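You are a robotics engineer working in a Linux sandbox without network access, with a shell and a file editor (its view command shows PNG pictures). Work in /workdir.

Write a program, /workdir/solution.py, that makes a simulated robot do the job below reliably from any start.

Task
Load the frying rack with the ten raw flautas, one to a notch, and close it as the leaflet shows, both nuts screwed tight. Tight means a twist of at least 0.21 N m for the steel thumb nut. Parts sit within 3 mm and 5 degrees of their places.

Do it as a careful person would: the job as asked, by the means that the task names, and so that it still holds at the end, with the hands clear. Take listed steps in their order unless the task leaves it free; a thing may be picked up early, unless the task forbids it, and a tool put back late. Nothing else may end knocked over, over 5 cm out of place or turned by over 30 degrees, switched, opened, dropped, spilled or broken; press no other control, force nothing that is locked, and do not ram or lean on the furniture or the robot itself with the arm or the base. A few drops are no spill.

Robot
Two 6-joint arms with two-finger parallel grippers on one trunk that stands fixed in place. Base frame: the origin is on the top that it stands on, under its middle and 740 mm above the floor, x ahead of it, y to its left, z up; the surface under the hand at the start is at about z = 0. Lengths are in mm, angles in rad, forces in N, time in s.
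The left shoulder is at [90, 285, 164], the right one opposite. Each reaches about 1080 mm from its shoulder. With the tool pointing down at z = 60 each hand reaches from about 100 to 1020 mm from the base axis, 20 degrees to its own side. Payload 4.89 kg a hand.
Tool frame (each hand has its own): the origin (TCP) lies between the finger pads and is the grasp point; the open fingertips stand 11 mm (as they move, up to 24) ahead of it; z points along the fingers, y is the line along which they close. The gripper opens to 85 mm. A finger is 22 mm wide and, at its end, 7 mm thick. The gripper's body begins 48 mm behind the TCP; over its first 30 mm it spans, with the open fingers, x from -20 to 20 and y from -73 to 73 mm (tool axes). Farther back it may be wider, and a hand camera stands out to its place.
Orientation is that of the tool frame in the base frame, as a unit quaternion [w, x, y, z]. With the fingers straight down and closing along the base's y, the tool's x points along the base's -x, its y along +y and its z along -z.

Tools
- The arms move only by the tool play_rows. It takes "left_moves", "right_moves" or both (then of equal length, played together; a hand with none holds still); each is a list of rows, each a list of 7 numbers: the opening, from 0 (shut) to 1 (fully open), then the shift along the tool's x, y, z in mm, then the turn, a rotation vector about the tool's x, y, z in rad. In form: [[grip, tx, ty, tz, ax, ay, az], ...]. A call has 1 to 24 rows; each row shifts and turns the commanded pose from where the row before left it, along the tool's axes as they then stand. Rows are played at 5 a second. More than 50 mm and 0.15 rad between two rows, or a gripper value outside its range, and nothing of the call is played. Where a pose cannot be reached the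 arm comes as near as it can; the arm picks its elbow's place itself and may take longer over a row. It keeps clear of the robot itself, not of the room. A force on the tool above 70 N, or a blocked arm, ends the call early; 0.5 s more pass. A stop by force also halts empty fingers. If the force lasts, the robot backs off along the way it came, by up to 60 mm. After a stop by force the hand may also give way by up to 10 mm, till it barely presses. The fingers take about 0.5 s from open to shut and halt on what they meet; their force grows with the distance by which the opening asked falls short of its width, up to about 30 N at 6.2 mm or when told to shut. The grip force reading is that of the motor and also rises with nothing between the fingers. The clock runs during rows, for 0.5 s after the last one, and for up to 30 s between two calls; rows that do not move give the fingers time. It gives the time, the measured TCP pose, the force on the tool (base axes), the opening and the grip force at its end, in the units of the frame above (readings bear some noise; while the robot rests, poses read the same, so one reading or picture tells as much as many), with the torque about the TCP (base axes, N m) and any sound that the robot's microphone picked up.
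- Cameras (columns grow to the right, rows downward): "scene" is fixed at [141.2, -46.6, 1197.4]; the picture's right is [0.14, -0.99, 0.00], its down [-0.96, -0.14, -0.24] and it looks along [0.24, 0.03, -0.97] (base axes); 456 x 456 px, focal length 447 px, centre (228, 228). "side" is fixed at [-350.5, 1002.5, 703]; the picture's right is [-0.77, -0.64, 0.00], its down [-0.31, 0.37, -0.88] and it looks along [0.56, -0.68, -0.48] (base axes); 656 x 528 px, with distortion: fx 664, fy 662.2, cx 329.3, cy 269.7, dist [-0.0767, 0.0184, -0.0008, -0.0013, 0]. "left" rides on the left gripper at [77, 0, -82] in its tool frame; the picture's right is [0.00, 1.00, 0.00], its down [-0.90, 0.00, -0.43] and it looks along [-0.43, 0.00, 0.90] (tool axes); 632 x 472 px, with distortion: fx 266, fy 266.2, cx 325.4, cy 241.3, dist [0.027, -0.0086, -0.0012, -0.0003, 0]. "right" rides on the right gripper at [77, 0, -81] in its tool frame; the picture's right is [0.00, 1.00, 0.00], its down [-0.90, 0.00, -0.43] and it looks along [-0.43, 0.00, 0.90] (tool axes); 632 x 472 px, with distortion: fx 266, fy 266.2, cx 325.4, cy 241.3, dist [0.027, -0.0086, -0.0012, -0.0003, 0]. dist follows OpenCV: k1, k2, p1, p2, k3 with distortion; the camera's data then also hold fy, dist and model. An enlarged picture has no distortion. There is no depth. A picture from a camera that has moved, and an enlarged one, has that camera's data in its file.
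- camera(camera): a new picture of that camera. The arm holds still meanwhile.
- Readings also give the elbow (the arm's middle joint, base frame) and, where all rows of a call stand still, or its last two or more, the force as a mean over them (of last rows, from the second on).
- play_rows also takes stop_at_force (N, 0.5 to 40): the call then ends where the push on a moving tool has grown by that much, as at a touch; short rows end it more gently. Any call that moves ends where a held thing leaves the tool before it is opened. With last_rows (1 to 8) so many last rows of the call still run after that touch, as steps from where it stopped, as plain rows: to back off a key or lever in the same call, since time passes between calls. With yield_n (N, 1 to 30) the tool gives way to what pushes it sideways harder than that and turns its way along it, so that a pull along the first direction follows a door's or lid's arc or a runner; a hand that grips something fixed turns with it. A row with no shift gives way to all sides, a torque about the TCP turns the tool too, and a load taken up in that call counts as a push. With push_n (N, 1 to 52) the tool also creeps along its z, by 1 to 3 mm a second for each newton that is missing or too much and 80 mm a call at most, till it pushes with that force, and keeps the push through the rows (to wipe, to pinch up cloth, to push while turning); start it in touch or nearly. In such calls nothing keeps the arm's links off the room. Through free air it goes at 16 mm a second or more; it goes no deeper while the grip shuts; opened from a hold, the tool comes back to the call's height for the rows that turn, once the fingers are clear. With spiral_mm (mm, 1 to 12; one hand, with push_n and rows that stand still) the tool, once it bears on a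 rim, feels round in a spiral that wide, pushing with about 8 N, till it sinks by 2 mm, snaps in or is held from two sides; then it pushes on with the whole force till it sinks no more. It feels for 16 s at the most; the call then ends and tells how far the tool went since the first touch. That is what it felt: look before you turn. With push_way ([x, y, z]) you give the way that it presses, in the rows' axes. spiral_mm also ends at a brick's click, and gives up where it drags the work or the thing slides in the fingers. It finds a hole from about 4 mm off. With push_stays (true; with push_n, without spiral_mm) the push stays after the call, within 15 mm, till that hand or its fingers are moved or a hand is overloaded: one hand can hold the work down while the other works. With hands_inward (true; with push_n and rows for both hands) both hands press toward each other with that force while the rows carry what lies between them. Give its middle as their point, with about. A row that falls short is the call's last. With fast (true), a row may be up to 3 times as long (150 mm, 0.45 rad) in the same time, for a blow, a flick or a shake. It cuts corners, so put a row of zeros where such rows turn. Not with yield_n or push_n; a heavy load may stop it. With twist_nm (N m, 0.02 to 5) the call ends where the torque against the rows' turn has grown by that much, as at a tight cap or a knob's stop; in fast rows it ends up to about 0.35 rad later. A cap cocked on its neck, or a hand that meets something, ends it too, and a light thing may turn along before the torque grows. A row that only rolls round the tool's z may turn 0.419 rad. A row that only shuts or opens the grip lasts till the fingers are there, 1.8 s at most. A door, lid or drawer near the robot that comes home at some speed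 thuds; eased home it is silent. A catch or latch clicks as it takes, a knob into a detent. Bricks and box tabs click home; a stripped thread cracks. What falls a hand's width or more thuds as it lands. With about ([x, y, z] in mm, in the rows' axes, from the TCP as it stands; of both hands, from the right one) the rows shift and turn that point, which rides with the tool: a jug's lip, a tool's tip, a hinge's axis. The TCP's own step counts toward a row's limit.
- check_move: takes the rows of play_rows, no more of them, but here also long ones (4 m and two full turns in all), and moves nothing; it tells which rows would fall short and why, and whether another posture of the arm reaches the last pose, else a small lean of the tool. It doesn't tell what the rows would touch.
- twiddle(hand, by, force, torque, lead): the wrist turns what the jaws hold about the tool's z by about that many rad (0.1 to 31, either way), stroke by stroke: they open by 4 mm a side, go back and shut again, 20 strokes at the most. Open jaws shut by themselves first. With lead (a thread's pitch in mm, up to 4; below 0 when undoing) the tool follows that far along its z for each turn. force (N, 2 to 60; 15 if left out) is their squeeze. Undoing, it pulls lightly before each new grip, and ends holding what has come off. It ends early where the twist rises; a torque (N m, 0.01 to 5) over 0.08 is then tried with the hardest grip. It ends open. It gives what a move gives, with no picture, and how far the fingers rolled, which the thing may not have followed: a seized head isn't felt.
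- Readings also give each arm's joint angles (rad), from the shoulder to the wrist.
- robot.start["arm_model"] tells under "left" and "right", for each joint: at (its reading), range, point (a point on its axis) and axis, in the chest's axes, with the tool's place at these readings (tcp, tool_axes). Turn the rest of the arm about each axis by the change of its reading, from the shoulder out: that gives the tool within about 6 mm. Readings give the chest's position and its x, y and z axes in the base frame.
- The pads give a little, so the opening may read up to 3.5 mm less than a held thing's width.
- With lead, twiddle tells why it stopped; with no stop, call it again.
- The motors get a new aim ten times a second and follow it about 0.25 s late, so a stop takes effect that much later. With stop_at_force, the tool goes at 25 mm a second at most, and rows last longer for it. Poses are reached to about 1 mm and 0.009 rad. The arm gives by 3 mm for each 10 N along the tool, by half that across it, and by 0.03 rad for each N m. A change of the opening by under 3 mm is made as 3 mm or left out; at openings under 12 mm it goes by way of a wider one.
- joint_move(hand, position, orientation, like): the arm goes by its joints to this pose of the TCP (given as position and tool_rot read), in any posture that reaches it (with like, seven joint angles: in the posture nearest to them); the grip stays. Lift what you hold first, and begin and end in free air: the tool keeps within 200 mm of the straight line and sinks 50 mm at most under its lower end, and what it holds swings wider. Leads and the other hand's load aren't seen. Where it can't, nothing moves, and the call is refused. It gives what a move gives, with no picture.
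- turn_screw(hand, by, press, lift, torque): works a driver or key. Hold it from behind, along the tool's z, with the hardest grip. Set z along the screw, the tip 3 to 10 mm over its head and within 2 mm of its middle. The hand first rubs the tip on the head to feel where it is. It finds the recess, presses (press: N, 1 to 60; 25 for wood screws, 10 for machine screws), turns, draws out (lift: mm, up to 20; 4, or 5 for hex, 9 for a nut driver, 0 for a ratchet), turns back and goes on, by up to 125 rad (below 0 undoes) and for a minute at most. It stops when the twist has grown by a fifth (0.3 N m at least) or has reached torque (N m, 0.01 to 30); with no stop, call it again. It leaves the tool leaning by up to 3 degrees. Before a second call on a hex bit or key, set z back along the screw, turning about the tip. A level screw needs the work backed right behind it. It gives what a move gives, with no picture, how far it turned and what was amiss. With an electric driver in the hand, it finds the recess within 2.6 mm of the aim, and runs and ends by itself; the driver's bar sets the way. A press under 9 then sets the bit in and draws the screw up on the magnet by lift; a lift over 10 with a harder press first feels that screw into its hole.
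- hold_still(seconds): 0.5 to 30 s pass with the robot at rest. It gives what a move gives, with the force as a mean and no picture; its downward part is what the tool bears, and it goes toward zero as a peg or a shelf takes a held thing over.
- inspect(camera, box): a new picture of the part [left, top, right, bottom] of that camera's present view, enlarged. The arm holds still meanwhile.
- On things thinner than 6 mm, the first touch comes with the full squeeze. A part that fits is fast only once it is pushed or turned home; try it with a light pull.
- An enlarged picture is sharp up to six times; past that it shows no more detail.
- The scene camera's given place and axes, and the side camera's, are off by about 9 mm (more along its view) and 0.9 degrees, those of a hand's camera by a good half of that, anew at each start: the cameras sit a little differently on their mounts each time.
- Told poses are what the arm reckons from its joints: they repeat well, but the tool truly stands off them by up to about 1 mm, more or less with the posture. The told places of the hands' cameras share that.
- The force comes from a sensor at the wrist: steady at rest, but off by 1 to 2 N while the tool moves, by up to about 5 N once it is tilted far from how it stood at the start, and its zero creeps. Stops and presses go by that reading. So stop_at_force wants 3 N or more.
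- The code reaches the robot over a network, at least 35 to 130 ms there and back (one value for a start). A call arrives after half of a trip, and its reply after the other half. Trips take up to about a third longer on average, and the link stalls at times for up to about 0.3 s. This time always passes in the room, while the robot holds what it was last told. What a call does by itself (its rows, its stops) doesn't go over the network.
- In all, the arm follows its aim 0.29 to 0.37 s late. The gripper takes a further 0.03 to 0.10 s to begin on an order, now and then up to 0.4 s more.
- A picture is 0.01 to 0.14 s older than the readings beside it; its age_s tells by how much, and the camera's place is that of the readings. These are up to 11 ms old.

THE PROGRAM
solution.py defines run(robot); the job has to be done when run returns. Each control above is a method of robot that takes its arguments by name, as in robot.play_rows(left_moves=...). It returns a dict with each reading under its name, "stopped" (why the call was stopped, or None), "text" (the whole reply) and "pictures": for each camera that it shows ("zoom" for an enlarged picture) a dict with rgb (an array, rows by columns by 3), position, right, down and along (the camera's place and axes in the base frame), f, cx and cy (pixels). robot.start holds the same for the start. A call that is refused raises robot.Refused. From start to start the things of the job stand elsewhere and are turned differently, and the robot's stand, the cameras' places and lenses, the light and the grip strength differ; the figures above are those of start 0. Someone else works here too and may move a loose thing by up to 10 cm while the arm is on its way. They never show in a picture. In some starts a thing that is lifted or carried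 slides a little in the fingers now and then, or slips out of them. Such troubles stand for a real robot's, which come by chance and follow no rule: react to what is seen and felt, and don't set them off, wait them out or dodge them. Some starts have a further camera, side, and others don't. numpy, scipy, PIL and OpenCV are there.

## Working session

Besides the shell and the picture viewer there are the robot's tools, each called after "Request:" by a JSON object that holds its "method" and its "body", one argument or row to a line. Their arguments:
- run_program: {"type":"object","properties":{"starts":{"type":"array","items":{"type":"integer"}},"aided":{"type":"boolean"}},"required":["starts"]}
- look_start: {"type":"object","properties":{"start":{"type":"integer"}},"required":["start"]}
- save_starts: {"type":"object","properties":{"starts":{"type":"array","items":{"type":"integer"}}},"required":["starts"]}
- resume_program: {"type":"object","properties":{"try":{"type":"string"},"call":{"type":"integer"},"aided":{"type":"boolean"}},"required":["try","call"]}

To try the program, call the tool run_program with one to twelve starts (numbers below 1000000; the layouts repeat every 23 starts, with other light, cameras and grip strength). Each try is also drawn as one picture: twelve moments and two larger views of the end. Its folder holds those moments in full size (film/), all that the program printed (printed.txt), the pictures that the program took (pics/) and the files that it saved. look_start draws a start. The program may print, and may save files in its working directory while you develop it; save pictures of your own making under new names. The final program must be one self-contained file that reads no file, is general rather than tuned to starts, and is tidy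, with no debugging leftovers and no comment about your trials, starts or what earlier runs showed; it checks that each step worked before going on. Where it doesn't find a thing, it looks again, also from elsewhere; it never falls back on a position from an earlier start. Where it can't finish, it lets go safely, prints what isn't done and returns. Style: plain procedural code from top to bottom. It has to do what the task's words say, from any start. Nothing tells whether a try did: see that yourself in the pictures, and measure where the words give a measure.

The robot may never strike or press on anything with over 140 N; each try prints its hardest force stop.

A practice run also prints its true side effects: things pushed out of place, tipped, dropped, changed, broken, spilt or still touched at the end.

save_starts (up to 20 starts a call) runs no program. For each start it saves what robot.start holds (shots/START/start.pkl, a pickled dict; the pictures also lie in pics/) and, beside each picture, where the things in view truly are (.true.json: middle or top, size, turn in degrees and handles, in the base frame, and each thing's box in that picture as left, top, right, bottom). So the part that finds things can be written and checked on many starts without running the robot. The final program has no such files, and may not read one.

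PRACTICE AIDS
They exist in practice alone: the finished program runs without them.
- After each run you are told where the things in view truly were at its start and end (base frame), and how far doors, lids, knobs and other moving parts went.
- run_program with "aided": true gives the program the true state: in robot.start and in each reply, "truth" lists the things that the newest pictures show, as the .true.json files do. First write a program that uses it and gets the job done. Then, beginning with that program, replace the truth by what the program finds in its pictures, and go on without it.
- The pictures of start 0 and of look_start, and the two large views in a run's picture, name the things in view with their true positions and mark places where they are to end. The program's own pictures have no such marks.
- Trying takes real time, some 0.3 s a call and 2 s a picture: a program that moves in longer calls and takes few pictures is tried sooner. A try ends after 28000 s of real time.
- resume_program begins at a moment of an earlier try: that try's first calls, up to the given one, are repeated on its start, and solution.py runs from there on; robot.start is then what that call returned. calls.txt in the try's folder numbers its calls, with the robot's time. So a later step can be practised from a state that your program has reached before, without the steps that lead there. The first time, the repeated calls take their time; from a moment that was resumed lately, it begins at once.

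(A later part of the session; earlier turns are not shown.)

View /workdir/v/s2.png

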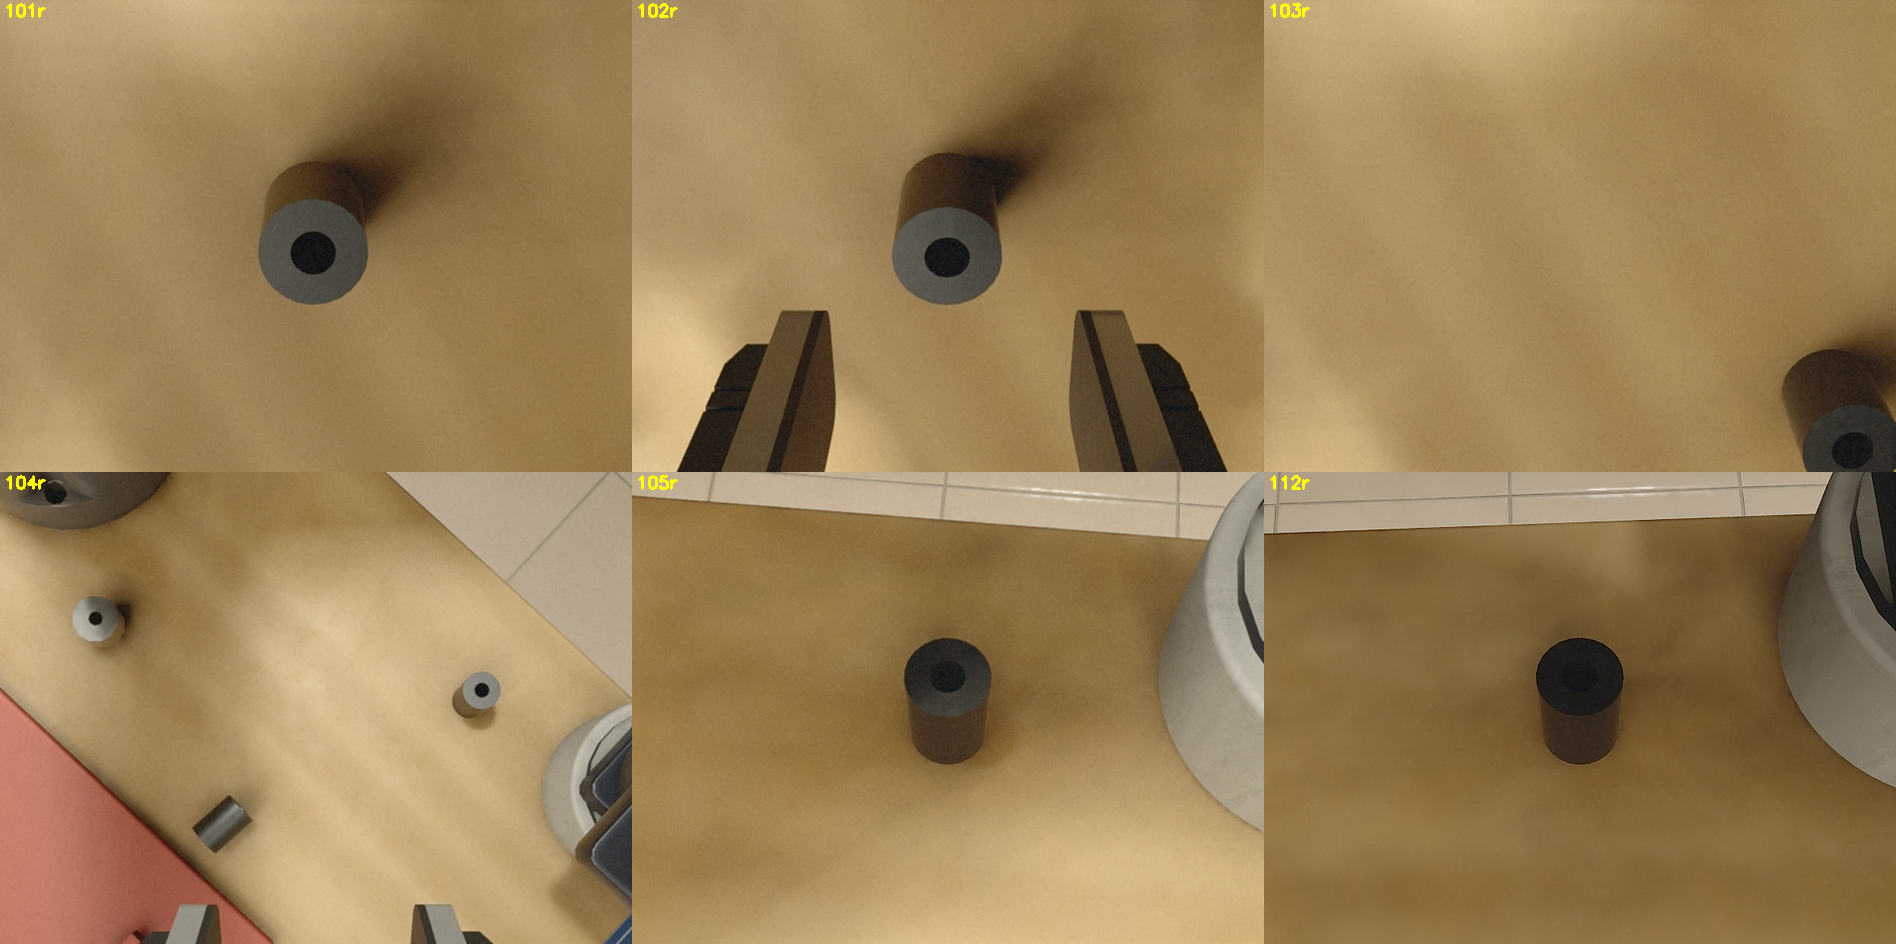

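View /workdir/v/s.png

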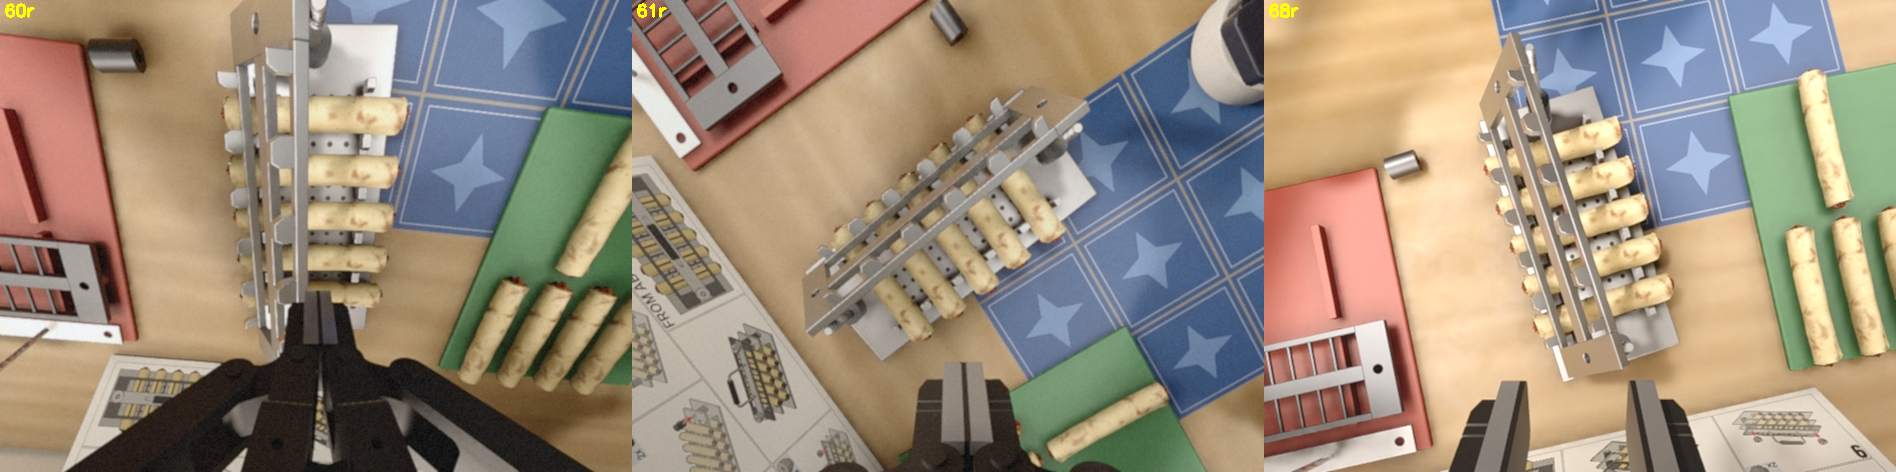

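```bash
cd /workdir && wc -l src/*.py && cat src/a_geo.py src/b_shapes.py
```

```text
  101 src/a_geo.py
  153 src/b_shapes.py
  271 src/c_arms.py
  275 src/d_vision.py
  380 src/e_find.py
  656 src/f_job.py
 1836 total
"""Loads the frying rack with ten flautas and closes it in the leaflet's order.

Lengths are in mm and angles in rad. A frame is a 4 x 4 matrix, in the base frame unless its name says otherwise.
"""
import contextlib
import functools
import itertools

import cv2
import numpy as np
from scipy import ndimage
from scipy.optimize import least_squares
from scipy.spatial import cKDTree
from scipy.spatial.transform import Rotation

S = {}  # all that is known about the robot and the things on the table


class GiveUp(Exception):
    """The job can't go on; the message tells why."""


class Setback(Exception):
    """A step went wrong in a way that a new attempt may mend."""


class FellShort(Setback):
    """The arm came to the end of its reach on its way; another way may do."""


# ---------------------------------------------------------------- frames

def shift(x=0.0, y=0.0, z=0.0):
    T = np.eye(4)
    T[:3, 3] = x, y, z
    return T


def turn(x=0.0, y=0.0, z=0.0):
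    T = np.eye(4)
    T[:3, :3] = Rotation.from_rotvec([x, y, z]).as_matrix()
    return T


def inverse(T):
    return np.linalg.inv(T)


def apply(T, points):
    return np.asarray(points, float) @ T[:3, :3].T + T[:3, 3]


def rotvec(T):
    return Rotation.from_matrix(T[:3, :3]).as_rotvec()


def heading(T):
    return np.arctan2(T[1, 0], T[0, 0])


def roll_of(T):
    """How far a frame is turned about its x, from having its z up."""
    return np.arctan2(T[2, 1], T[2, 2])


def wrap(angle, period=2 * np.pi):
    return (angle + period / 2) % period - period / 2


def norm(v):
    return np.linalg.norm(v, axis=-1)


def unit(v):
    return v / np.maximum(norm(v), 1e-9)[..., None]


def place_of(thing):
    """Where a part is, or the camera that took a picture."""
    return thing["frame"][:3, 3]


def flat(x, y, z, yaw=0.0):
    return shift(x, y, z) @ turn(z=yaw)


DOWN = turn(y=np.pi)


def pointing(position, yaw, pitch=0.0):
    """A tool frame with the fingers down. At yaw 0 the camera is on the robot's side; pitch raises the camera."""
    return flat(*position, yaw) @ DOWN @ turn(y=pitch)


def lean_and_yaw(T):
    """Splits a tool's orientation into a yaw and the lean (a rotation vector) that follows it."""
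    axis = np.cross([0, 0, -1.0], T[:3, 2])
    lean = unit(axis) * np.arctan2(norm(axis), -T[2, 2])
    return lean, heading(turn(*-lean) @ T @ DOWN)


# ---------------------------------------------------------------- shapes
# A shape is a list of solids. A part is a dict with its kind (the name of its shape) and its frame.

def box(x0, x1, y0, y1, z0, z1, seen=True):
    """A block; seen tells whether its edges are looked for in pictures."""
    low, high = np.array([x0, y0, z0], float), np.array([x1, y1, z1], float)
    return dict(frame=shift(*(low + high) / 2), half=abs(high - low) / 2, round=False, seen=seen, holes=[])


def rod(frame, radius, z0, z1, bore=0.0, seen=True):
    """A round bar along the z of a frame, with the radius of its bore."""
    return dict(frame=frame @ shift(z=(z0 + z1) / 2), half=np.array([radius, radius, abs(z1 - z0) / 2]),
                round=True, seen=seen, holes=[(0, 0, bore)] if bore else [])


def drilled(solid, holes):
    x0, y0 = solid["frame"][:2, 3]
    return dict(solid, holes=[(x - x0, y - y0, radius) for x, y, radius in holes])


def teeth(z0, z1, seen):
    """The teeth between the notches: blocks with narrower tops, of which only the upper faces are looked for."""
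    spans = [(x - 7.5, x + 7.5, 3) for x in (-60.75, -20.25, 20.25, 60.75)] + [(-106, -93.75, 2), (93.75, 106, 2)]
    blocks = [box(x0, x1, y - 3, y + 3, z0, z1 - 4.5, seen=False) for x0, x1, _ in spans for y in (-RAIL, RAIL)]
    return blocks + [dict(box(x0 + cut, x1 - cut, y - 3, y + 3, z1 - 4.5, z1, seen and cut == 3), sides=False)
                     for x0, x1, cut in spans for y in (-RAIL, RAIL)]


def plate_frame():
    ends = [drilled(box(s * 108, s * 136, -45, 45, 0, 8), [(s * POST, 0, 5)]) for s in (-1, 1)]
    return ends + [box(-110, 110, y - w, y + w, 0, 8) for y, w in ((-RAIL, 3), (0, 7), (RAIL, 3))]


POST, POST_TOP, RAIL, ROD_PITCH, BAR = 122.0, 117.0, 42.0, 20.7, 75.7
NOTCHES = (-81.0, -40.5, 0.0, 40.5, 81.0)
DOTS = np.array([(11.5 * i, 14.0 * j, 8.0) for i in range(-8, 9) for j in range(-2, 3)])
ALONG_X, ALONG_Y = turn(y=np.pi / 2), turn(x=np.pi / 2)
SHAPES = {
    "base": [drilled(box(-138, 138, -60, 60, 0, 8), [(x, y, 2.25) for x, y, _ in DOTS])]
    + [box(-101, 101, y - 3, y + 3, 8, 13, seen=False) for y in (-RAIL, RAIL)] + teeth(13, 27, False)
    + [rod(shift(x), 11, 8, 13.5) for x in (-POST, POST)]
    + [dict(rod(shift(x), 3.9, 13.5, POST_TOP - 2), ends=False) for x in (-POST, POST)]
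    + [dict(rod(shift(x), 3.05, POST_TOP - 0.5, POST_TOP), sides=False) for x in (-POST, POST)],
    "tier": plate_frame() + teeth(8, 21, True),
    "grid": plate_frame() + [rod(shift(ROD_PITCH * i, 0, 4) @ ALONG_Y, 1.5, -40, 40) for i in range(-4, 5)],
    "handle": [dict(drilled(box(-136, 136, -12.8, 12.8, 0, 5), [(-POST, 0, 5), (POST, 0, 5)]), polished=True),
               dict(rod(shift(z=BAR) @ ALONG_X, 8.9, -38, 38), ends=False),
               dict(rod(shift(z=BAR) @ ALONG_X, 6.7, -40, 40), sides=False),
               rod(shift(z=BAR) @ ALONG_X, 3, -55, 55, seen=False)]
    + [dict(rod(shift(x), 1.8, 5, 60), ends=False) for x in (-55.3, 55.3)]
    + [rod(shift(x), 3, 60, BAR, seen=False) for x in (-55.3, 55.3)],
    "tray": [box(-143.5, 143.5, -148.5, 148.5, 0, 8)]
    + [dict(box(-105, 105, y - 4, y + 4, 8, 20), sides=False) for y in (-84.5, 84.5)],
    "board": [box(-143.5, 143.5, -124, 124, 0, 8)],
    "spacer": [rod(np.eye(4), 11, -15, 15, bore=4.5)],
    "nut": [rod(np.eye(4), 13.75, -6, 6, bore=4.3), rod(np.eye(4), 9, -14, -6, bore=4.3)],
    "flauta": [rod(ALONG_X, 12, -66, 66)],
}


def solids_of(parts):
    return [dict(solid, frame=part["frame"] @ solid["frame"])
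            for part in parts for solid in part.get("shape", SHAPES[part["kind"]])]


def solids_but(*left_out):
    return solids_of(part for part in S["parts"] if not any(part is other for other in left_out))


def within(solid, points):
    """Points in the solid's own frame."""
    return (points - solid["frame"][:3, 3]) @ solid["frame"][:3, :3]


def distance(solid, points):
    """How far the points lie outside a solid; below 0 inside it."""
    p = abs(within(solid, points))
    if solid["round"]:
        d = np.stack([np.hypot(p[..., 0], p[..., 1]), p[..., 2]], -1) - solid["half"][1:]
    else:
        d = p - solid["half"]
    return norm(np.maximum(d, 0)) + np.minimum(d.max(-1), 0)


def hidden(points, eye, solids, margin=-0.3):
    """Which points can't be seen from the eye; the solids count as grown by the margin."""
    out = np.zeros(len(points), bool)
    for solid in solids:
        start, half = within(solid, eye), solid["half"] + margin
        way = within(solid, points) - start + 1e-9
        a, b = (-half - start) / way, (half - start) / way
        enter, leave = np.minimum(a, b).max(1), np.maximum(a, b).min(1)
        if solid["round"]:
            square = (way[:, :2] ** 2).sum(1)
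            nearest = -way[:, :2] @ start[:2] / square
            depth = np.sqrt(np.maximum(nearest ** 2 + (half[0] ** 2 - start[:2] @ start[:2]) / square, 0))
            enter, leave = np.maximum(enter, nearest - depth), np.minimum(leave, nearest + depth)
        out |= (enter < leave) & (enter < 1) & (leave > 0)
    return out


def line(a, b, step):
    n = max(int(norm(b - a) / step), 3)
    return a + (np.arange(n)[:, None] + 0.5) / n * (b - a), np.tile(unit(b - a), (n, 1))


def circle(centre, radius, step):
    n = max(int(2 * np.pi * radius / step), 6)
    angle = np.arange(n) * 2 * np.pi / n
    cos, sin, zero = np.cos(angle), np.sin(angle), np.zeros(n)
    return centre + radius * np.stack([cos, sin, zero], 1), np.stack([-sin, cos, zero], 1)


def solid_edges(solid, eye, step):
    """The edges of one solid that face the eye, as pairs of points and their directions, in the solid's frame.
    A polished face that is seen at a glancing angle mirrors what it stands on, and doesn't show."""
    eye, half, edges = within(solid, eye), solid["half"], []
    before = half + 0.45 * norm(eye) * solid.get("polished", False)
    for side in (-1, 1):
        face_shows = side * eye[2] > before[2]
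        if face_shows:
            edges += [circle([x, y, side * half[2]], r, step / 2) for x, y, r in solid["holes"]]
        if solid["round"]:
            points, ways = circle([0, 0, side * half[2]], half[0], step * 0.7)
            shows = face_shows | (points[:, :2] @ eye[:2] > half[0] ** 2) & solid.get("sides", True)
            if solid.get("ends", True):
                edges.append((points[shows], ways[shows]))
            if solid.get("sides", True) and norm(eye[:2]) > half[0] + 0.12 * abs(eye[2]):
                angle = np.arctan2(eye[1], eye[0]) + side * np.arccos(half[0] / norm(eye[:2]))
                middle = half[0] * np.array([np.cos(angle), np.sin(angle), 0])
                edges.append(line(middle - [0, 0, half[2]], middle + [0, 0, half[2]], step))
    if not solid["round"]:
        for axis, signs in itertools.product(range(3), itertools.product((-1, 1), repeat=2)):
            corner = np.insert(signs, axis, 0)
            if (corner * eye > before).any() and half[axis] > 5 if solid.get("sides", True) else corner[2] > 0:
                reach = np.eye(3)[axis] * half
                edges.append(line(corner * half - reach, corner * half + reach, step))
    return edges


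def outline(part, eye, step, others=()):
    """Points on the edges of a part that show from the eye, and the edges' directions there."""
    solids, points, ways = solids_of([part]), [], []
    for solid in solids:
        if solid["seen"]:
            p, w = map(np.concatenate, zip(*solid_edges(solid, eye, step), np.zeros((2, 0, 3))))
            p = apply(solid["frame"], p)
            free = np.all([distance(other, p) > 0.3 for other in solids if other is not solid] + [p[:, 2] > -99], 0)
            points.append(p[free])
            ways.append(w[free] @ solid["frame"][:3, :3].T)
    points, ways = np.concatenate(points), np.concatenate(ways)
    shows = ~hidden(points, eye, solids + list(others))
    return points[shows], ways[shows]
```

```bash
cd /workdir && cat src/c_arms.py
```

```text
# ---------------------------------------------------------------- the arms
SIDE = {"right": 1.0, "left": -1.0}
FULL_OPENING = 85.0
WRIST_TO_TCP, WRIST_OUT, WRIST_SIDE = 242.0, 100.0, 133.5
CAMERA = shift(77, 0, -82) @ turn(y=-0.444) @ turn(z=np.pi / 2)  # as told, in the tool's frame
TABLE = box(-500, 1500, -1500, 1500, -100, 0)
BACK_WALL = dict(box(0, 400, -1500, 1500, -300, 900), frame=shift(515) @ turn(y=0.47) @ shift(200, 0, 300))
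CAMERA_POLE = box(-200, 55, -110, 110, 0, 1200)
RACK_ROOM = box(60, 600, -350, 400, 0, POST_TOP)


def call(name, **arguments):
    try:
        reply = getattr(S["robot"], name)(**arguments)
    except S["robot"].Refused as refusal:
        raise Setback("%s was refused: %s" % (name, refusal))
    if "left_position" in reply:
        S["reading"] = reply
    if S["held"]:
        S["held"]["frame"] = tool() @ S["held"]["in hand"]
    return reply


def reading(name):
    """A reading of the hand that is at work."""
    return np.array(S["reading"][S["hand"] + "_" + name], float)


def tool():
    return shift(*reading("position")) @ turn(*Rotation.from_quat(np.roll(reading("tool_rot"), -1)).as_rotvec())


def shoulder():
    return S["shoulders"][S["hand"]]


def posture(T):
    """The arm's swing and the wrist's roll at a tool frame, and the wrist's joints; None where it can't get there."""
    mirror = np.array([1, SIDE[S["hand"]], 1])
    along, across = T[:3, 2] * mirror, T[:3, 1] * mirror * mirror[1]
    wrist = (T[:3, 3] - shoulder()) * mirror - WRIST_TO_TCP * along
    if norm(wrist[:2]) < WRIST_SIDE + 25:
        return None
    swing = np.arctan2(wrist[1], wrist[0]) - np.arcsin(WRIST_SIDE / norm(wrist[:2]))
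    side = np.array([-np.sin(swing), np.cos(swing), 0])
    axis = unit(np.cross(along, side))
    zero = unit(side - along * (side @ along))
    roll = np.arctan2(np.cross(zero, across) @ along, zero @ across)
    joints = np.array([wrist, wrist - WRIST_OUT * axis, wrist - WRIST_OUT * axis - WRIST_SIDE * side])
    if abs(roll) > 2.95 or not 145 < norm(joints[2]) < 800:
        return None
    return swing, roll, shoulder() + joints * mirror


def fingertip(width):
    return np.interp(width, [20, 26, 38, 60, 85], [24, 23.4, 22, 18.5, 11])


def fingers(width):
    """The gripper as far as its camera sees it, in the tool's frame."""
    tip, y = fingertip(width), width / 2
    steps = [(11, y, y + 7, tip - 7, tip), (11, y, y + 13.5, tip - 28, tip - 7), (11, y, y + 19, tip - 37, tip - 28),
             (20, 7, y + 30, tip - 48, tip - 37), (20, 7, y / 2 + 46, -40, tip - 48), (20, 7, y / 4 + 62, -75, -40)]
    return [box(-x, x, s * y0, s * y1, z0, z1) for x, y0, y1, z0, z1 in steps for s in (-1, 1)]


def skin(solids, step):
    """Points all over the surface of solids."""
    points = []
    for solid in solids:
        half = solid["half"]
        p = np.stack(np.meshgrid(*[np.linspace(-h, h, int(2 * h / step) + 2) for h in half]), -1).reshape(-1, 3)
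        p = p[(abs(p) > half - 0.01).any(1)]
        if solid["round"]:
            p[:, :2] = unit(p[:, :2]) * abs(p[:, :2]).max(1)[:, None]
        points.append(apply(solid["frame"], p))
    return np.concatenate(points)


@functools.lru_cache(None)
def hand_skin(width):
    palm = [box(-30, 30, -40, 40, -95, -48)]
    body = [rod(np.eye(4), 42, -200, -95), box(62, 102, -22, 22, -112, -77), box(30, 80, -16, 16, -126, -100)]
    return np.concatenate([skin(fingers(width)[:6], 4), skin(fingers(width)[6:] + palm, 6), skin(body, 11)])


@functools.lru_cache(None)
def kind_skin(kind):
    return skin(SHAPES[kind], 5 if kind in ("spacer", "nut", "flauta") else 9)


def part_skin(part):
    return apply(part["frame"], kind_skin(part["kind"]))


def gap(points, solids, most=30.0):
    """The least distance between points and solids, up to most."""
    tree = cKDTree(points) if len(solids) > 12 else None
    for solid in solids:
        near = points
        if tree and norm(solid["half"]) < 200:
            near = points[tree.query_ball_point(solid["frame"][:3, 3], max(norm(solid["half"]) + most, 0))]
        if len(near):
            most = min(most, distance(solid, near).min())
    return most


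def obstacles(*left_out):
    """The solids of all that the hand may hit, the table first."""
    feet = [dict(rod(shift(x, y), 68, 0, 230), own=True) for x, y, _ in S["shoulders"].values()]
    return [TABLE, BACK_WALL, CAMERA_POLE] + feet + solids_but(S["held"], *left_out)


def clearance(T, width, solids, loaded=False):
    """How far the hand, its wrist and maybe its load keep from solids at a tool frame; below 0 if they hit or the
    arm can't get there."""
    arm, points = posture(T), hand_skin(round(width))
    if arm is None:
        return -99.0
    if loaded and S["held"]:
        points = np.concatenate([points, apply(S["held"]["in hand"], kind_skin(S["held"]["kind"]))])
    return min(gap(apply(T, points), solids), gap(arm[2], [s for s in solids if "own" not in s], 92.0) - 62)


def path(start, end, step):
    """Tool frames along a straight way that bends round the arm's own foot and keeps the wrist from winding up."""
    def frame(share):
        p = a + share * (b - a)
        p[:2] *= max(1.0, min(norm(a[:2]), norm(b[:2])) / norm(p[:2]))
        return shift(*shoulder() + p) @ turn(*lean0 + share * (lean1 - lean0)) @ turn(z=yaw0 + share * swing) @ DOWN

    def longest_step(n):
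        frames = [frame(i / n) for i in range(n + 1)]
        steps = [inverse(T) @ after for T, after in zip(frames, frames[1:])]
        return max(max(norm(T[:3, 3]), 320 * norm(rotvec(T))) for T in steps)

    (lean0, yaw0), (lean1, yaw1) = lean_and_yaw(start), lean_and_yaw(end)
    arms = posture(start), posture(end)
    about = SIDE[S["hand"]] * (arms[1][0] - arms[0][0] - arms[1][1] + arms[0][1]) if all(arms) else 0.0
    swing = about + wrap(yaw1 - yaw0 - about)
    a, b = start[:3, 3] - shoulder(), end[:3, 3] - shoulder()
    n = int(np.ceil(24 * longest_step(24) / step - 0.01))
    while 24 < n < 1000 and longest_step(n) > 1.05 * step:
        n += n // 4
    return [frame(i / n) for i in range(1, n + 1)]


def route(stations, step):
    stations = [aim()] + list(stations)
    return [frame for a, b in zip(stations, stations[1:]) for frame in path(a, b, step)]


def aim():
    """The tool frame that the arm was last told to take; the one that it reads strays a little from it."""
    return S["aim"].setdefault(S["hand"], tool())


def reckon(share):
    """Brings the aim nearer to the reading by a share, or onto it where the two can't belong together."""
    error = inverse(aim()) @ tool()
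    if norm(error[:3, 3]) > 2.2 or norm(rotvec(error)) > 0.02:
        share = 1.0
    S["aim"][S["hand"]] = aim() @ shift(*share * error[:3, 3]) @ turn(*share * rotvec(error))


def rows_for(frames):
    steps = [inverse(a) @ b for a, b in zip([aim()] + frames, frames)]
    grip = S["opening"][S["hand"]] / FULL_OPENING
    return [[grip, *map(float, step[:3, 3]), *map(float, rotvec(step))] for step in steps]


def play(frames, **options):
    """Moves the hand through frames, one to a row. Gives whether a force stopped it."""
    frames, stopped = frames + (frames[-1:] or [aim()]), False
    while frames and not stopped:
        batch, frames = frames[:24], frames[24:]
        way = unit(batch[-1][:3, 3] - aim()[:3, 3])
        reply = call("play_rows", **{S["hand"] + "_moves": rows_for(batch)}, **options)
        stopped, short = bool(reply["stopped"]), tool()[:3, 3] - batch[-1][:3, 3]
        S["aim"][S["hand"]] = shift(*way * (way @ short)) @ batch[-1] if stopped else batch[-1]
        if stopped:
            reckon(0.0)
        elif norm(short) > 7 or any("out of reach" in key for key in reply):
            reckon(1.0)
            raise FellShort("the arm can't get where it was sent")
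    if S["held"] and not holds(S["held"]):
        raise Setback("the %s left the fingers" % S["held"]["kind"])
    return stopped


def move(*stations):
    """Moves the hand through free air, straight from station to station."""
    for _ in range(2):
        if play(route(stations, 30.0 if S["held"] else 44.0)):
            raise Setback("the hand was stopped on its way")
        reckon(0.4)
        if norm(tool()[:3, 3] - stations[-1][:3, 3]) < 3:
            return
        stations = stations[-1:]
    raise Setback("the hand didn't get where it was sent")


def raised(T, z):
    return shift(z=max(z - T[2, 3], 0)) @ T


def passes(*stations):
    """Whether the arm, with the fingers as they now stand, gets through these tool frames clear of the robot itself.
    A check takes 24 frames of the way; they lie closest at its ends."""
    frames = route(stations, 14.0)
    picks = np.unique(np.ceil(len(frames) * np.sin(np.linspace(0, np.pi / 2, 25)) ** 2))[1:]
    rows = rows_for([frames[int(pick) - 1] for pick in picks])
    return not rows or not any("fall short" in key for key in call("check_move", **{S["hand"] + "_moves": rows}))


def reachable(*stations):
    """Whether the hand gets to these tool frames by a high way."""
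    return passes(raised(aim(), 230), raised(stations[0], 230), *stations)


def clear_way(goal):
    """The stations of the lowest way to a tool frame that is clear, wherever the rack may have got to."""
    start, solids, tight = aim(), obstacles() + [RACK_ROOM], []
    open_air = pointing([400, -300 * SIDE[S["hand"]], 330], 0)
    heights = [z for z in range(70, 440, 20) if z > min(start[2, 3], goal[2, 3], 420) - 20]
    for z, via in [(z, []) for z in heights] + [(230, [open_air])]:
        way, least = [raised(start, z), *via, raised(goal, z)], 30.0
        for T in way[:1] + [T for a, b in zip(way, way[1:]) for T in path(a, b, 35.0)]:
            least = min(least, clearance(T, S["opening"][S["hand"]], solids, loaded=True))
            if least < 0:
                break
        if least <= 15:
            tight.append((least + z / 1000, way))
        elif passes(*way, goal):
            return way + [goal]
    for _, way in sorted(tight, key=lambda entry: -entry[0]):
        if way[0][2, 3] > 200 and passes(*way, goal):
            return way + [goal]
    raise Setback("the hand has no clear way")


def travel(goal):
    """Moves the hand to a tool frame by a clear way, and by a new one from where the arm falls short."""
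    with contextlib.suppress(FellShort):
        return move(*clear_way(goal))
    return move(*clear_way(goal))


def feel(goal, force, step=5.0):
    """Moves the hand to a tool frame close by, in short steps. Gives whether it met something with that force."""
    return play(route([goal], step), stop_at_force=force)


def set_opening(width):
    S["opening"][S["hand"]] = float(width)
    call("play_rows", **{S["hand"] + "_moves": [[width / FULL_OPENING, 0, 0, 0, 0, 0, 0]] * 2})


def park(wide=False):
    """Takes the hand aside; wide swings the whole arm out of the other one's way."""
    side = SIDE[S["hand"]]
    goal = pointing([190, -820 * side, 350], -1.3 * side) if wide else pointing([430, -480 * side, 330], 0)
    if norm(tool()[:3, 3] - goal[:3, 3]) > 10:
        travel(goal)


def use(hand, wide=False):
    """Puts a hand to work, with the other one out of its way."""
    S["hand"] = "left" if hand == "right" else "right"
    park(wide)
    S["hand"] = hand
```

```bash
cd /workdir && cat src/d_vision.py
```

```text
# ---------------------------------------------------------------- pictures
# A picture is a dict with rgb, the camera's frame, f, its centre, and the edges found in it.
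BINS = 12


def camera_frame(T):
    return T @ CAMERA @ S["mount"][S["hand"]]


def shoot(points, margin):
    """An enlarged picture from the hand's camera that shows these points with a margin round them."""
    points = apply(inverse(camera_frame(tool())), np.reshape(points, (-1, 3)))
    lens, depth = S["lens"][S["hand"]], np.maximum(points[:, 2:], 40.0)
    low = ((points[:, :2] - margin) * lens["f"] / depth).min(0)
    high = ((points[:, :2] + margin) * lens["f"] / depth).max(0)
    size = np.array(lens["rgb"].shape[1::-1])
    half = size * np.clip(max((high - low) / size), 1 / 6, 1) / 2
    middle = np.clip((low + high) / 2 + [lens["cx"], lens["cy"]], half, size - half)
    corners = [int(round(v)) for v in (*middle - half, *middle + half)]
    zoom = call("inspect", camera=S["hand"], box=corners)["pictures"]["zoom"]
    axes = Rotation.from_matrix(np.column_stack([zoom["right"], zoom["down"], zoom["along"]]))
    T = shift(*reading("position")) @ turn(*axes.as_rotvec()) @ turn(*-rotvec(CAMERA))
    hands = [dict(solid, frame=T @ solid["frame"], half=solid["half"] + 1) for solid in fingers(reading("width"))]
    return dict(rgb=zoom["rgb"], tool=T, frame=camera_frame(T), f=zoom["f"], hands=hands,
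                centre=np.array([zoom["cx"], zoom["cy"]]) - 0.5)


def project(picture, points):
    p = apply(inverse(picture["frame"]), points)
    return picture["centre"] + picture["f"] * p[..., :2] / np.maximum(p[..., 2:], 1.0)


def on_level(picture, pixels, z):
    """Where the rays through pixels meet the level z."""
    eye = place_of(picture)
    rays = np.insert((pixels - picture["centre"]) / picture["f"], 2, 1.0, axis=-1) @ picture["frame"][:3, :3].T
    return eye + rays * (z - eye[2]) / np.minimum(rays[..., 2:], -1e-3)


def in_view(picture, pixels, border=3):
    return ((pixels > border) & (pixels < np.array(picture["rgb"].shape[1::-1]) - 1 - border)).all(-1)


def sample(image, pixels):
    pixels = np.float32(pixels).reshape(1, -1, 2)
    rows = [cv2.remap(image, pixels[:, i:i + 30000], None, cv2.INTER_LINEAR, borderMode=cv2.BORDER_REPLICATE)[0]
            for i in range(0, pixels.shape[1], 30000)]
    return np.concatenate(rows)


def yellowness(rgb):
    return np.minimum(rgb[..., 0], rgb[..., 1]) - rgb[..., 2]


def find_edges(image, light, blur, contrast):
    """Points on the edges in an image, finer than a pixel, and the directions in which the edges run."""
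    image, light = cv2.GaussianBlur(image, (0, 0), blur), cv2.GaussianBlur(light, (0, 0), 1.2 + blur)
    gx, gy = cv2.Sobel(image, -1, 1, 0) / 8, cv2.Sobel(image, -1, 0, 1) / 8
    xx, yy, xy = (gx * gx).mean(2), (gy * gy).mean(2), (gx * gy).mean(2)
    strength = np.sqrt((xx + yy + np.hypot(xx - yy, 2 * xy)) / 2)
    noise = np.percentile(strength[(light > 5) & (light < 245)], 35)
    v, u = np.nonzero(strength > np.maximum(2.3 * noise, contrast * light / 2.5 / np.hypot(blur, 1)))
    angle = np.arctan2(2 * xy[v, u], (xx - yy)[v, u]) / 2
    pixels, across = np.stack([u, v], 1), np.stack([np.cos(angle), np.sin(angle)], 1)
    before, here, after = sample(strength, pixels - across), strength[v, u], sample(strength, pixels + across)
    beside = np.minimum(*(sample(strength, pixels + side * 3.5 * blur * across) for side in (-1, 1)))
    peak = (here > before) & (here >= after) & (here - beside > 1.6 * noise) & (here > 1.6 * beside)
    offset = (after - before)[peak] / (4 * here - 2 * before - 2 * after)[peak]
    return pixels[peak] + offset[:, None] * across[peak], across[peak] @ [[0, 1], [-1, 0]]


def bin_of(ways):
    return np.int32(np.round(np.arctan2(ways[..., 1], ways[..., 0]) / np.pi * BINS)) % BINS


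def edge_gaps(pixels, ways, size):
    """For each direction an image of how far the nearest edge that runs that way is."""
    pixels = np.int32(np.round(pixels))
    inside = ((pixels >= 0) & (pixels < size)).all(1)
    (u, v), angle = pixels[inside].T, np.arctan2(ways[inside, 1], ways[inside, 0]) / np.pi * BINS
    blank = np.ones((BINS, size[1], size[0]), np.uint8)
    for near in (-0.6, 0, 0.6):
        blank[np.int32(np.round(angle + near)) % BINS, v, u] = 0
    return np.stack([np.minimum(cv2.distanceTransform(b, cv2.DIST_L2, 3), 999) for b in blank])


def keyed(pixels, ways):
    """Edge points with their directions as further coordinates, so that nearness takes both."""
    return np.column_stack([pixels, 3 * (ways[:, 0] ** 2 - ways[:, 1] ** 2), 6 * ways[:, 0] * ways[:, 1]])


def edges(picture, part):
    """The edges of a picture that suit a part; they are worked out once. Where the picture names known things, their
    edges are left out."""
    name = "dough edges" if part["kind"] == "flauta" else "edges"
    if name not in picture:
        rgb, size = np.float32(picture["rgb"]), pixel_size(picture, place_of(part))
        light = rgb.mean(2)
        if name == "edges":
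            pixels, ways = find_edges(rgb, light, 0.8, 0.04)
        else:
            dough = np.dstack([yellowness(rgb), 0.35 * light])
            pixels, ways = find_edges(dough, light + 40, np.clip(1.1 / size, 1, 4), 0.07)
        for thing in picture.get("known", ()):
            known, runs = trace(picture, *outline(thing, place_of(picture), 1.5, solids_but(thing)))
            strange = cKDTree(keyed(size * known, runs)).query(keyed(size * pixels, ways))[0] > 1.8
            pixels, ways = pixels[strange], ways[strange]
        picture[name] = dict(pixels=pixels, ways=ways, tree=cKDTree(keyed(pixels, ways)),
                             gaps=edge_gaps(pixels, ways, picture["rgb"].shape[1::-1]))
    return picture[name]


def pixel_size(picture, point):
    return max(apply(inverse(picture["frame"]), point)[2], 40.0) / picture["f"]


def seen_outline(picture, part, others):
    """The part's outline, as far as it should show in a picture."""
    step = STEP.get(part["kind"], 3.5)
    points, ways = outline(part, place_of(picture), step, list(others) + picture["hands"])
    shows = in_view(picture, project(picture, points))
    return points[shows], ways[shows]


def trace(picture, points, ways):
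    pixels = project(picture, points)
    return pixels, unit(project(picture, points + 0.1 * ways) - pixels)


def match(picture, part, points, ways):
    """For points of an outline: the way across it in the picture, and how many pixels that way the next edge lies."""
    pixels, runs = trace(picture, points, ways)
    found, across = edges(picture, part), runs @ [[0, -1], [1, 0]]
    nearest = found["tree"].query(keyed(pixels, runs))[1]
    step = found["pixels"][nearest] - pixels
    miss = (step * across).sum(1)
    alike = abs((found["ways"][nearest] * runs).sum(1)) > 0.9
    return across, np.where(alike & (abs((step * runs).sum(1)) < 1.5 + abs(miss) / 2), miss, 999.0)


def leeway(picture, part):
    """How many pixels an edge may lie off the part's outline."""
    return max(0.8, part.get("play", ROUGHNESS.get(part["kind"], 0.25)) / pixel_size(picture, place_of(part)))


def likeness(picture, part, others=()):
    """The share of the part's outline that a picture shows; edges of all directions have to show."""
    points, ways = seen_outline(picture, part, others)
    if len(points) < 12:
        return 0.0
    across, miss = match(picture, part, points, ways)
    allowed = np.full(len(points), leeway(picture, part))
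    if part["kind"] in SMALL:  # their polished sides mirror what is behind them, and so may seem narrower
        inward = miss * ((project(picture, place_of(part)) - project(picture, points)) * across).sum(1) > 0
        allowed[inward & (abs(ways @ part["frame"][:3, 2]) > 0.99)] = leeway(picture, dict(part, play=1.5))
    shown = np.exp(-(miss / allowed / 1.7) ** 2)
    length = norm(project(picture, points + ways) - project(picture, points))
    angles = np.arange(8) * np.pi / 8
    weights = length * (np.stack([np.cos(angles), np.sin(angles)], 1) @ across.T) ** 6
    worst = min((weights @ shown + 0.5 * length.mean()) / (weights.sum(1) + length.mean()))
    score = np.sqrt(worst * (length @ shown) / length.sum())
    return float(score * coloured(picture, part, others) if part["kind"] in ("flauta", "tray", "board") else score)


def coloured(picture, part, others):
    """The share of a part's top that has its colour in a picture: the dough's, the tray's red, the board's green or
    the grey of metal."""
    kind, eye = part["kind"], place_of(picture)
    if kind == "flauta":
        points = apply(part["frame"], [[x, 0, 0] for x in range(-60, 61, 4)])
        points = points + 12 * unit(eye - points)
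    elif kind in ("tray", "board"):
        points = apply(part["frame"], [[x, y, 8] for x in range(-135, 136, 15) for y in range(-120, 121, 20)])
    else:
        points = apply(part["frame"], 0.8 * kind_skin(kind))
        points = points[points[:, 2] > points[:, 2].max() - 4]
    points = points[~hidden(points, eye, list(others) + picture["hands"], 0.5)]
    pixels = project(picture, points)[in_view(picture, project(picture, points))]
    if not len(pixels):
        return 0.0
    colours = sample(picture["rgb"], pixels).astype(float)
    red, green, _ = colours.T
    tests = {"flauta": (yellowness(colours) > 0.1 * red) & (red > 0.97 * green), "tray": red > 1.45 * green,
             "board": green > 1.12 * red}
    return np.mean(tests.get(kind, np.ptp(colours, axis=1) < 0.3 * (colours.max(1) + 15)))


def nudged(frame, about, change):
    """A frame shifted and turned by six numbers along and round the axes of another."""
    return about @ shift(*change[:3]) @ turn(*change[3:]) @ inverse(about) @ frame


def slopes(picture, points, about, slack):
    """How far the points move in the picture for each of the six nudges, by its slack."""
    pixels = project(picture, points)
    return np.stack([project(picture, apply(nudged(np.eye(4), about, 0.01 * change), points)) - pixels
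                     for change in np.diag(slack)], -1) * 100


def fit(part, pictures, slack, about=None, others=()):
    """Moves a part till its outline lies on the edges in the pictures. Slack is how far it may be off, along and
    round the axes of the frame about (the base's axes at the part if left out). Gives the part with its likeness."""
    about = shift(*part["frame"][:3, 3]) if about is None else about
    slack, change, random = np.array(slack, float), np.zeros(6), np.random.default_rng(0)
    views = [(p, *seen_outline(p, part, others)) for p in pictures]
    views = [view for view in views if len(view[1]) >= 12]
    if not views:
        return dict(part, likeness=0.0)
    linear = []
    for picture, points, ways in views:
        some = random.permutation(len(points))[:250]
        pixels, runs = trace(picture, points[some], ways[some])
        linear.append((picture, pixels, bin_of(runs), slopes(picture, points[some], about, slack)))
    guesses = np.zeros((1, 6))
    for spread in (1.0, 0.45, 0.2, 0.09):
        guesses = np.repeat(guesses, 600 // len(guesses), 0)
        guesses[1:] += random.normal(0, spread, (len(guesses) - 1, 6)) * (slack > 0)
        worth = -0.004 * (guesses ** 2).sum(1)
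        for picture, pixels, bins, slope in linear:
            gaps, size = edges(picture, part)["gaps"], np.array(picture["rgb"].shape[1::-1]) - 1
            u, v = np.int32(np.clip(pixels[:, :, None] + slope @ guesses.T + 0.5, 0, size[:, None])).transpose(1, 0, 2)
            width = max(leeway(picture, part), 0.25 * spread * np.sqrt((slope ** 2).sum((1, 2)).mean()))
            worth += (1 / (1 + (gaps[bins[:, None], v, u] / width) ** 2)).mean(0) / len(linear)
        guesses = guesses[np.argsort(-worth)[:12]]
    change = guesses[0]
    for width in (3.0, 2.0, 1.5, 1.0, 1.0, 1.0, 1.0):
        moved = dict(part, frame=nudged(part["frame"], about, change * slack))
        normal, pull = np.eye(6), -change
        for picture, _, _ in views:
            points, ways = seen_outline(picture, moved, others)
            if len(points):
                across, miss = match(picture, part, points, ways)
                rows = np.einsum("ij,ijk->ik", across, slopes(picture, points, about, slack))
                allowed = leeway(picture, part)
                weight = np.exp(-(miss / allowed / width / 1.7) ** 2) / allowed ** 2 / 4
                normal, pull = normal + (rows.T * weight) @ rows, pull + (rows.T * weight) @ miss
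        change = change + np.linalg.solve(normal, pull)
    part = dict(part, frame=nudged(part["frame"], about, change * slack))
    return dict(part, likeness=min(likeness(picture, part, others) for picture, _, _ in views))


def sweep(picture, guesses, reach, count):
    """Slides parts that all stand at one spot over the level, by up to reach. Gives the places that suit the picture
    best, as parts with a rough likeness."""
    kind, middle = guesses[0]["kind"], guesses[0]["frame"][:3, 3]
    size = max(norm(s["frame"][:3, 3]) + norm(s["half"]) for s in SHAPES[kind])
    cell = 2.0 if size > 100 else 1.0
    n, pad, level = int(reach / cell), int((size + 30) / cell), middle[2] + LEVEL.get(kind, 0)
    corner = middle[:2] - (n + pad) * cell

    def flattened(pixels, runs):
        spots = on_level(picture, pixels, level)[:, :2]
        return (spots - corner) / cell, unit(on_level(picture, pixels + runs, level)[:, :2] - spots)

    found = edges(picture, guesses[0])
    gaps = edge_gaps(*flattened(found["pixels"], found["ways"]), (2 * (n + pad) + 1,) * 2)
    nearness = np.uint16(40 * np.exp(-(gaps / 1.8) ** 2))
    best, which = np.zeros((2 * n + 1,) * 2), np.zeros((2 * n + 1,) * 2, int)
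    for k, guess in enumerate(guesses):
        cells, runs = flattened(*trace(picture, *outline(guess, place_of(picture), 2.5 * STEP.get(kind, 3.5))))
        total = np.zeros(best.shape, np.uint16)
        for (u, v), b in zip(np.clip(np.int32(np.round(cells)) - n, 0, 2 * pad), bin_of(runs)):
            total += nearness[b, v:v + 2 * n + 1, u:u + 2 * n + 1]
        share = total / (40 * len(cells))
        which[share > best] = k
        best = np.maximum(best, share)
    v, u = np.nonzero(best == ndimage.maximum_filter(best, int(11 / cell)))
    return [dict(guesses[which[v[i], u[i]]], likeness=best[v[i], u[i]],
                 frame=shift((u[i] - n) * cell, (v[i] - n) * cell) @ guesses[which[v[i], u[i]]]["frame"])
            for i in np.argsort(-best[v, u])[:count]]


STEP = {"spacer": 1.5, "nut": 1.5, "flauta": 2.5}  # between the points of an outline
ROUGHNESS = {"flauta": 1.7, "nut": 0.3}  # how far true edges stray from the shape
LEVEL = {"base": 8, "board": 8, "tier": 8, "grid": 8, "handle": 5}  # the height of most edges in the part's frame
```

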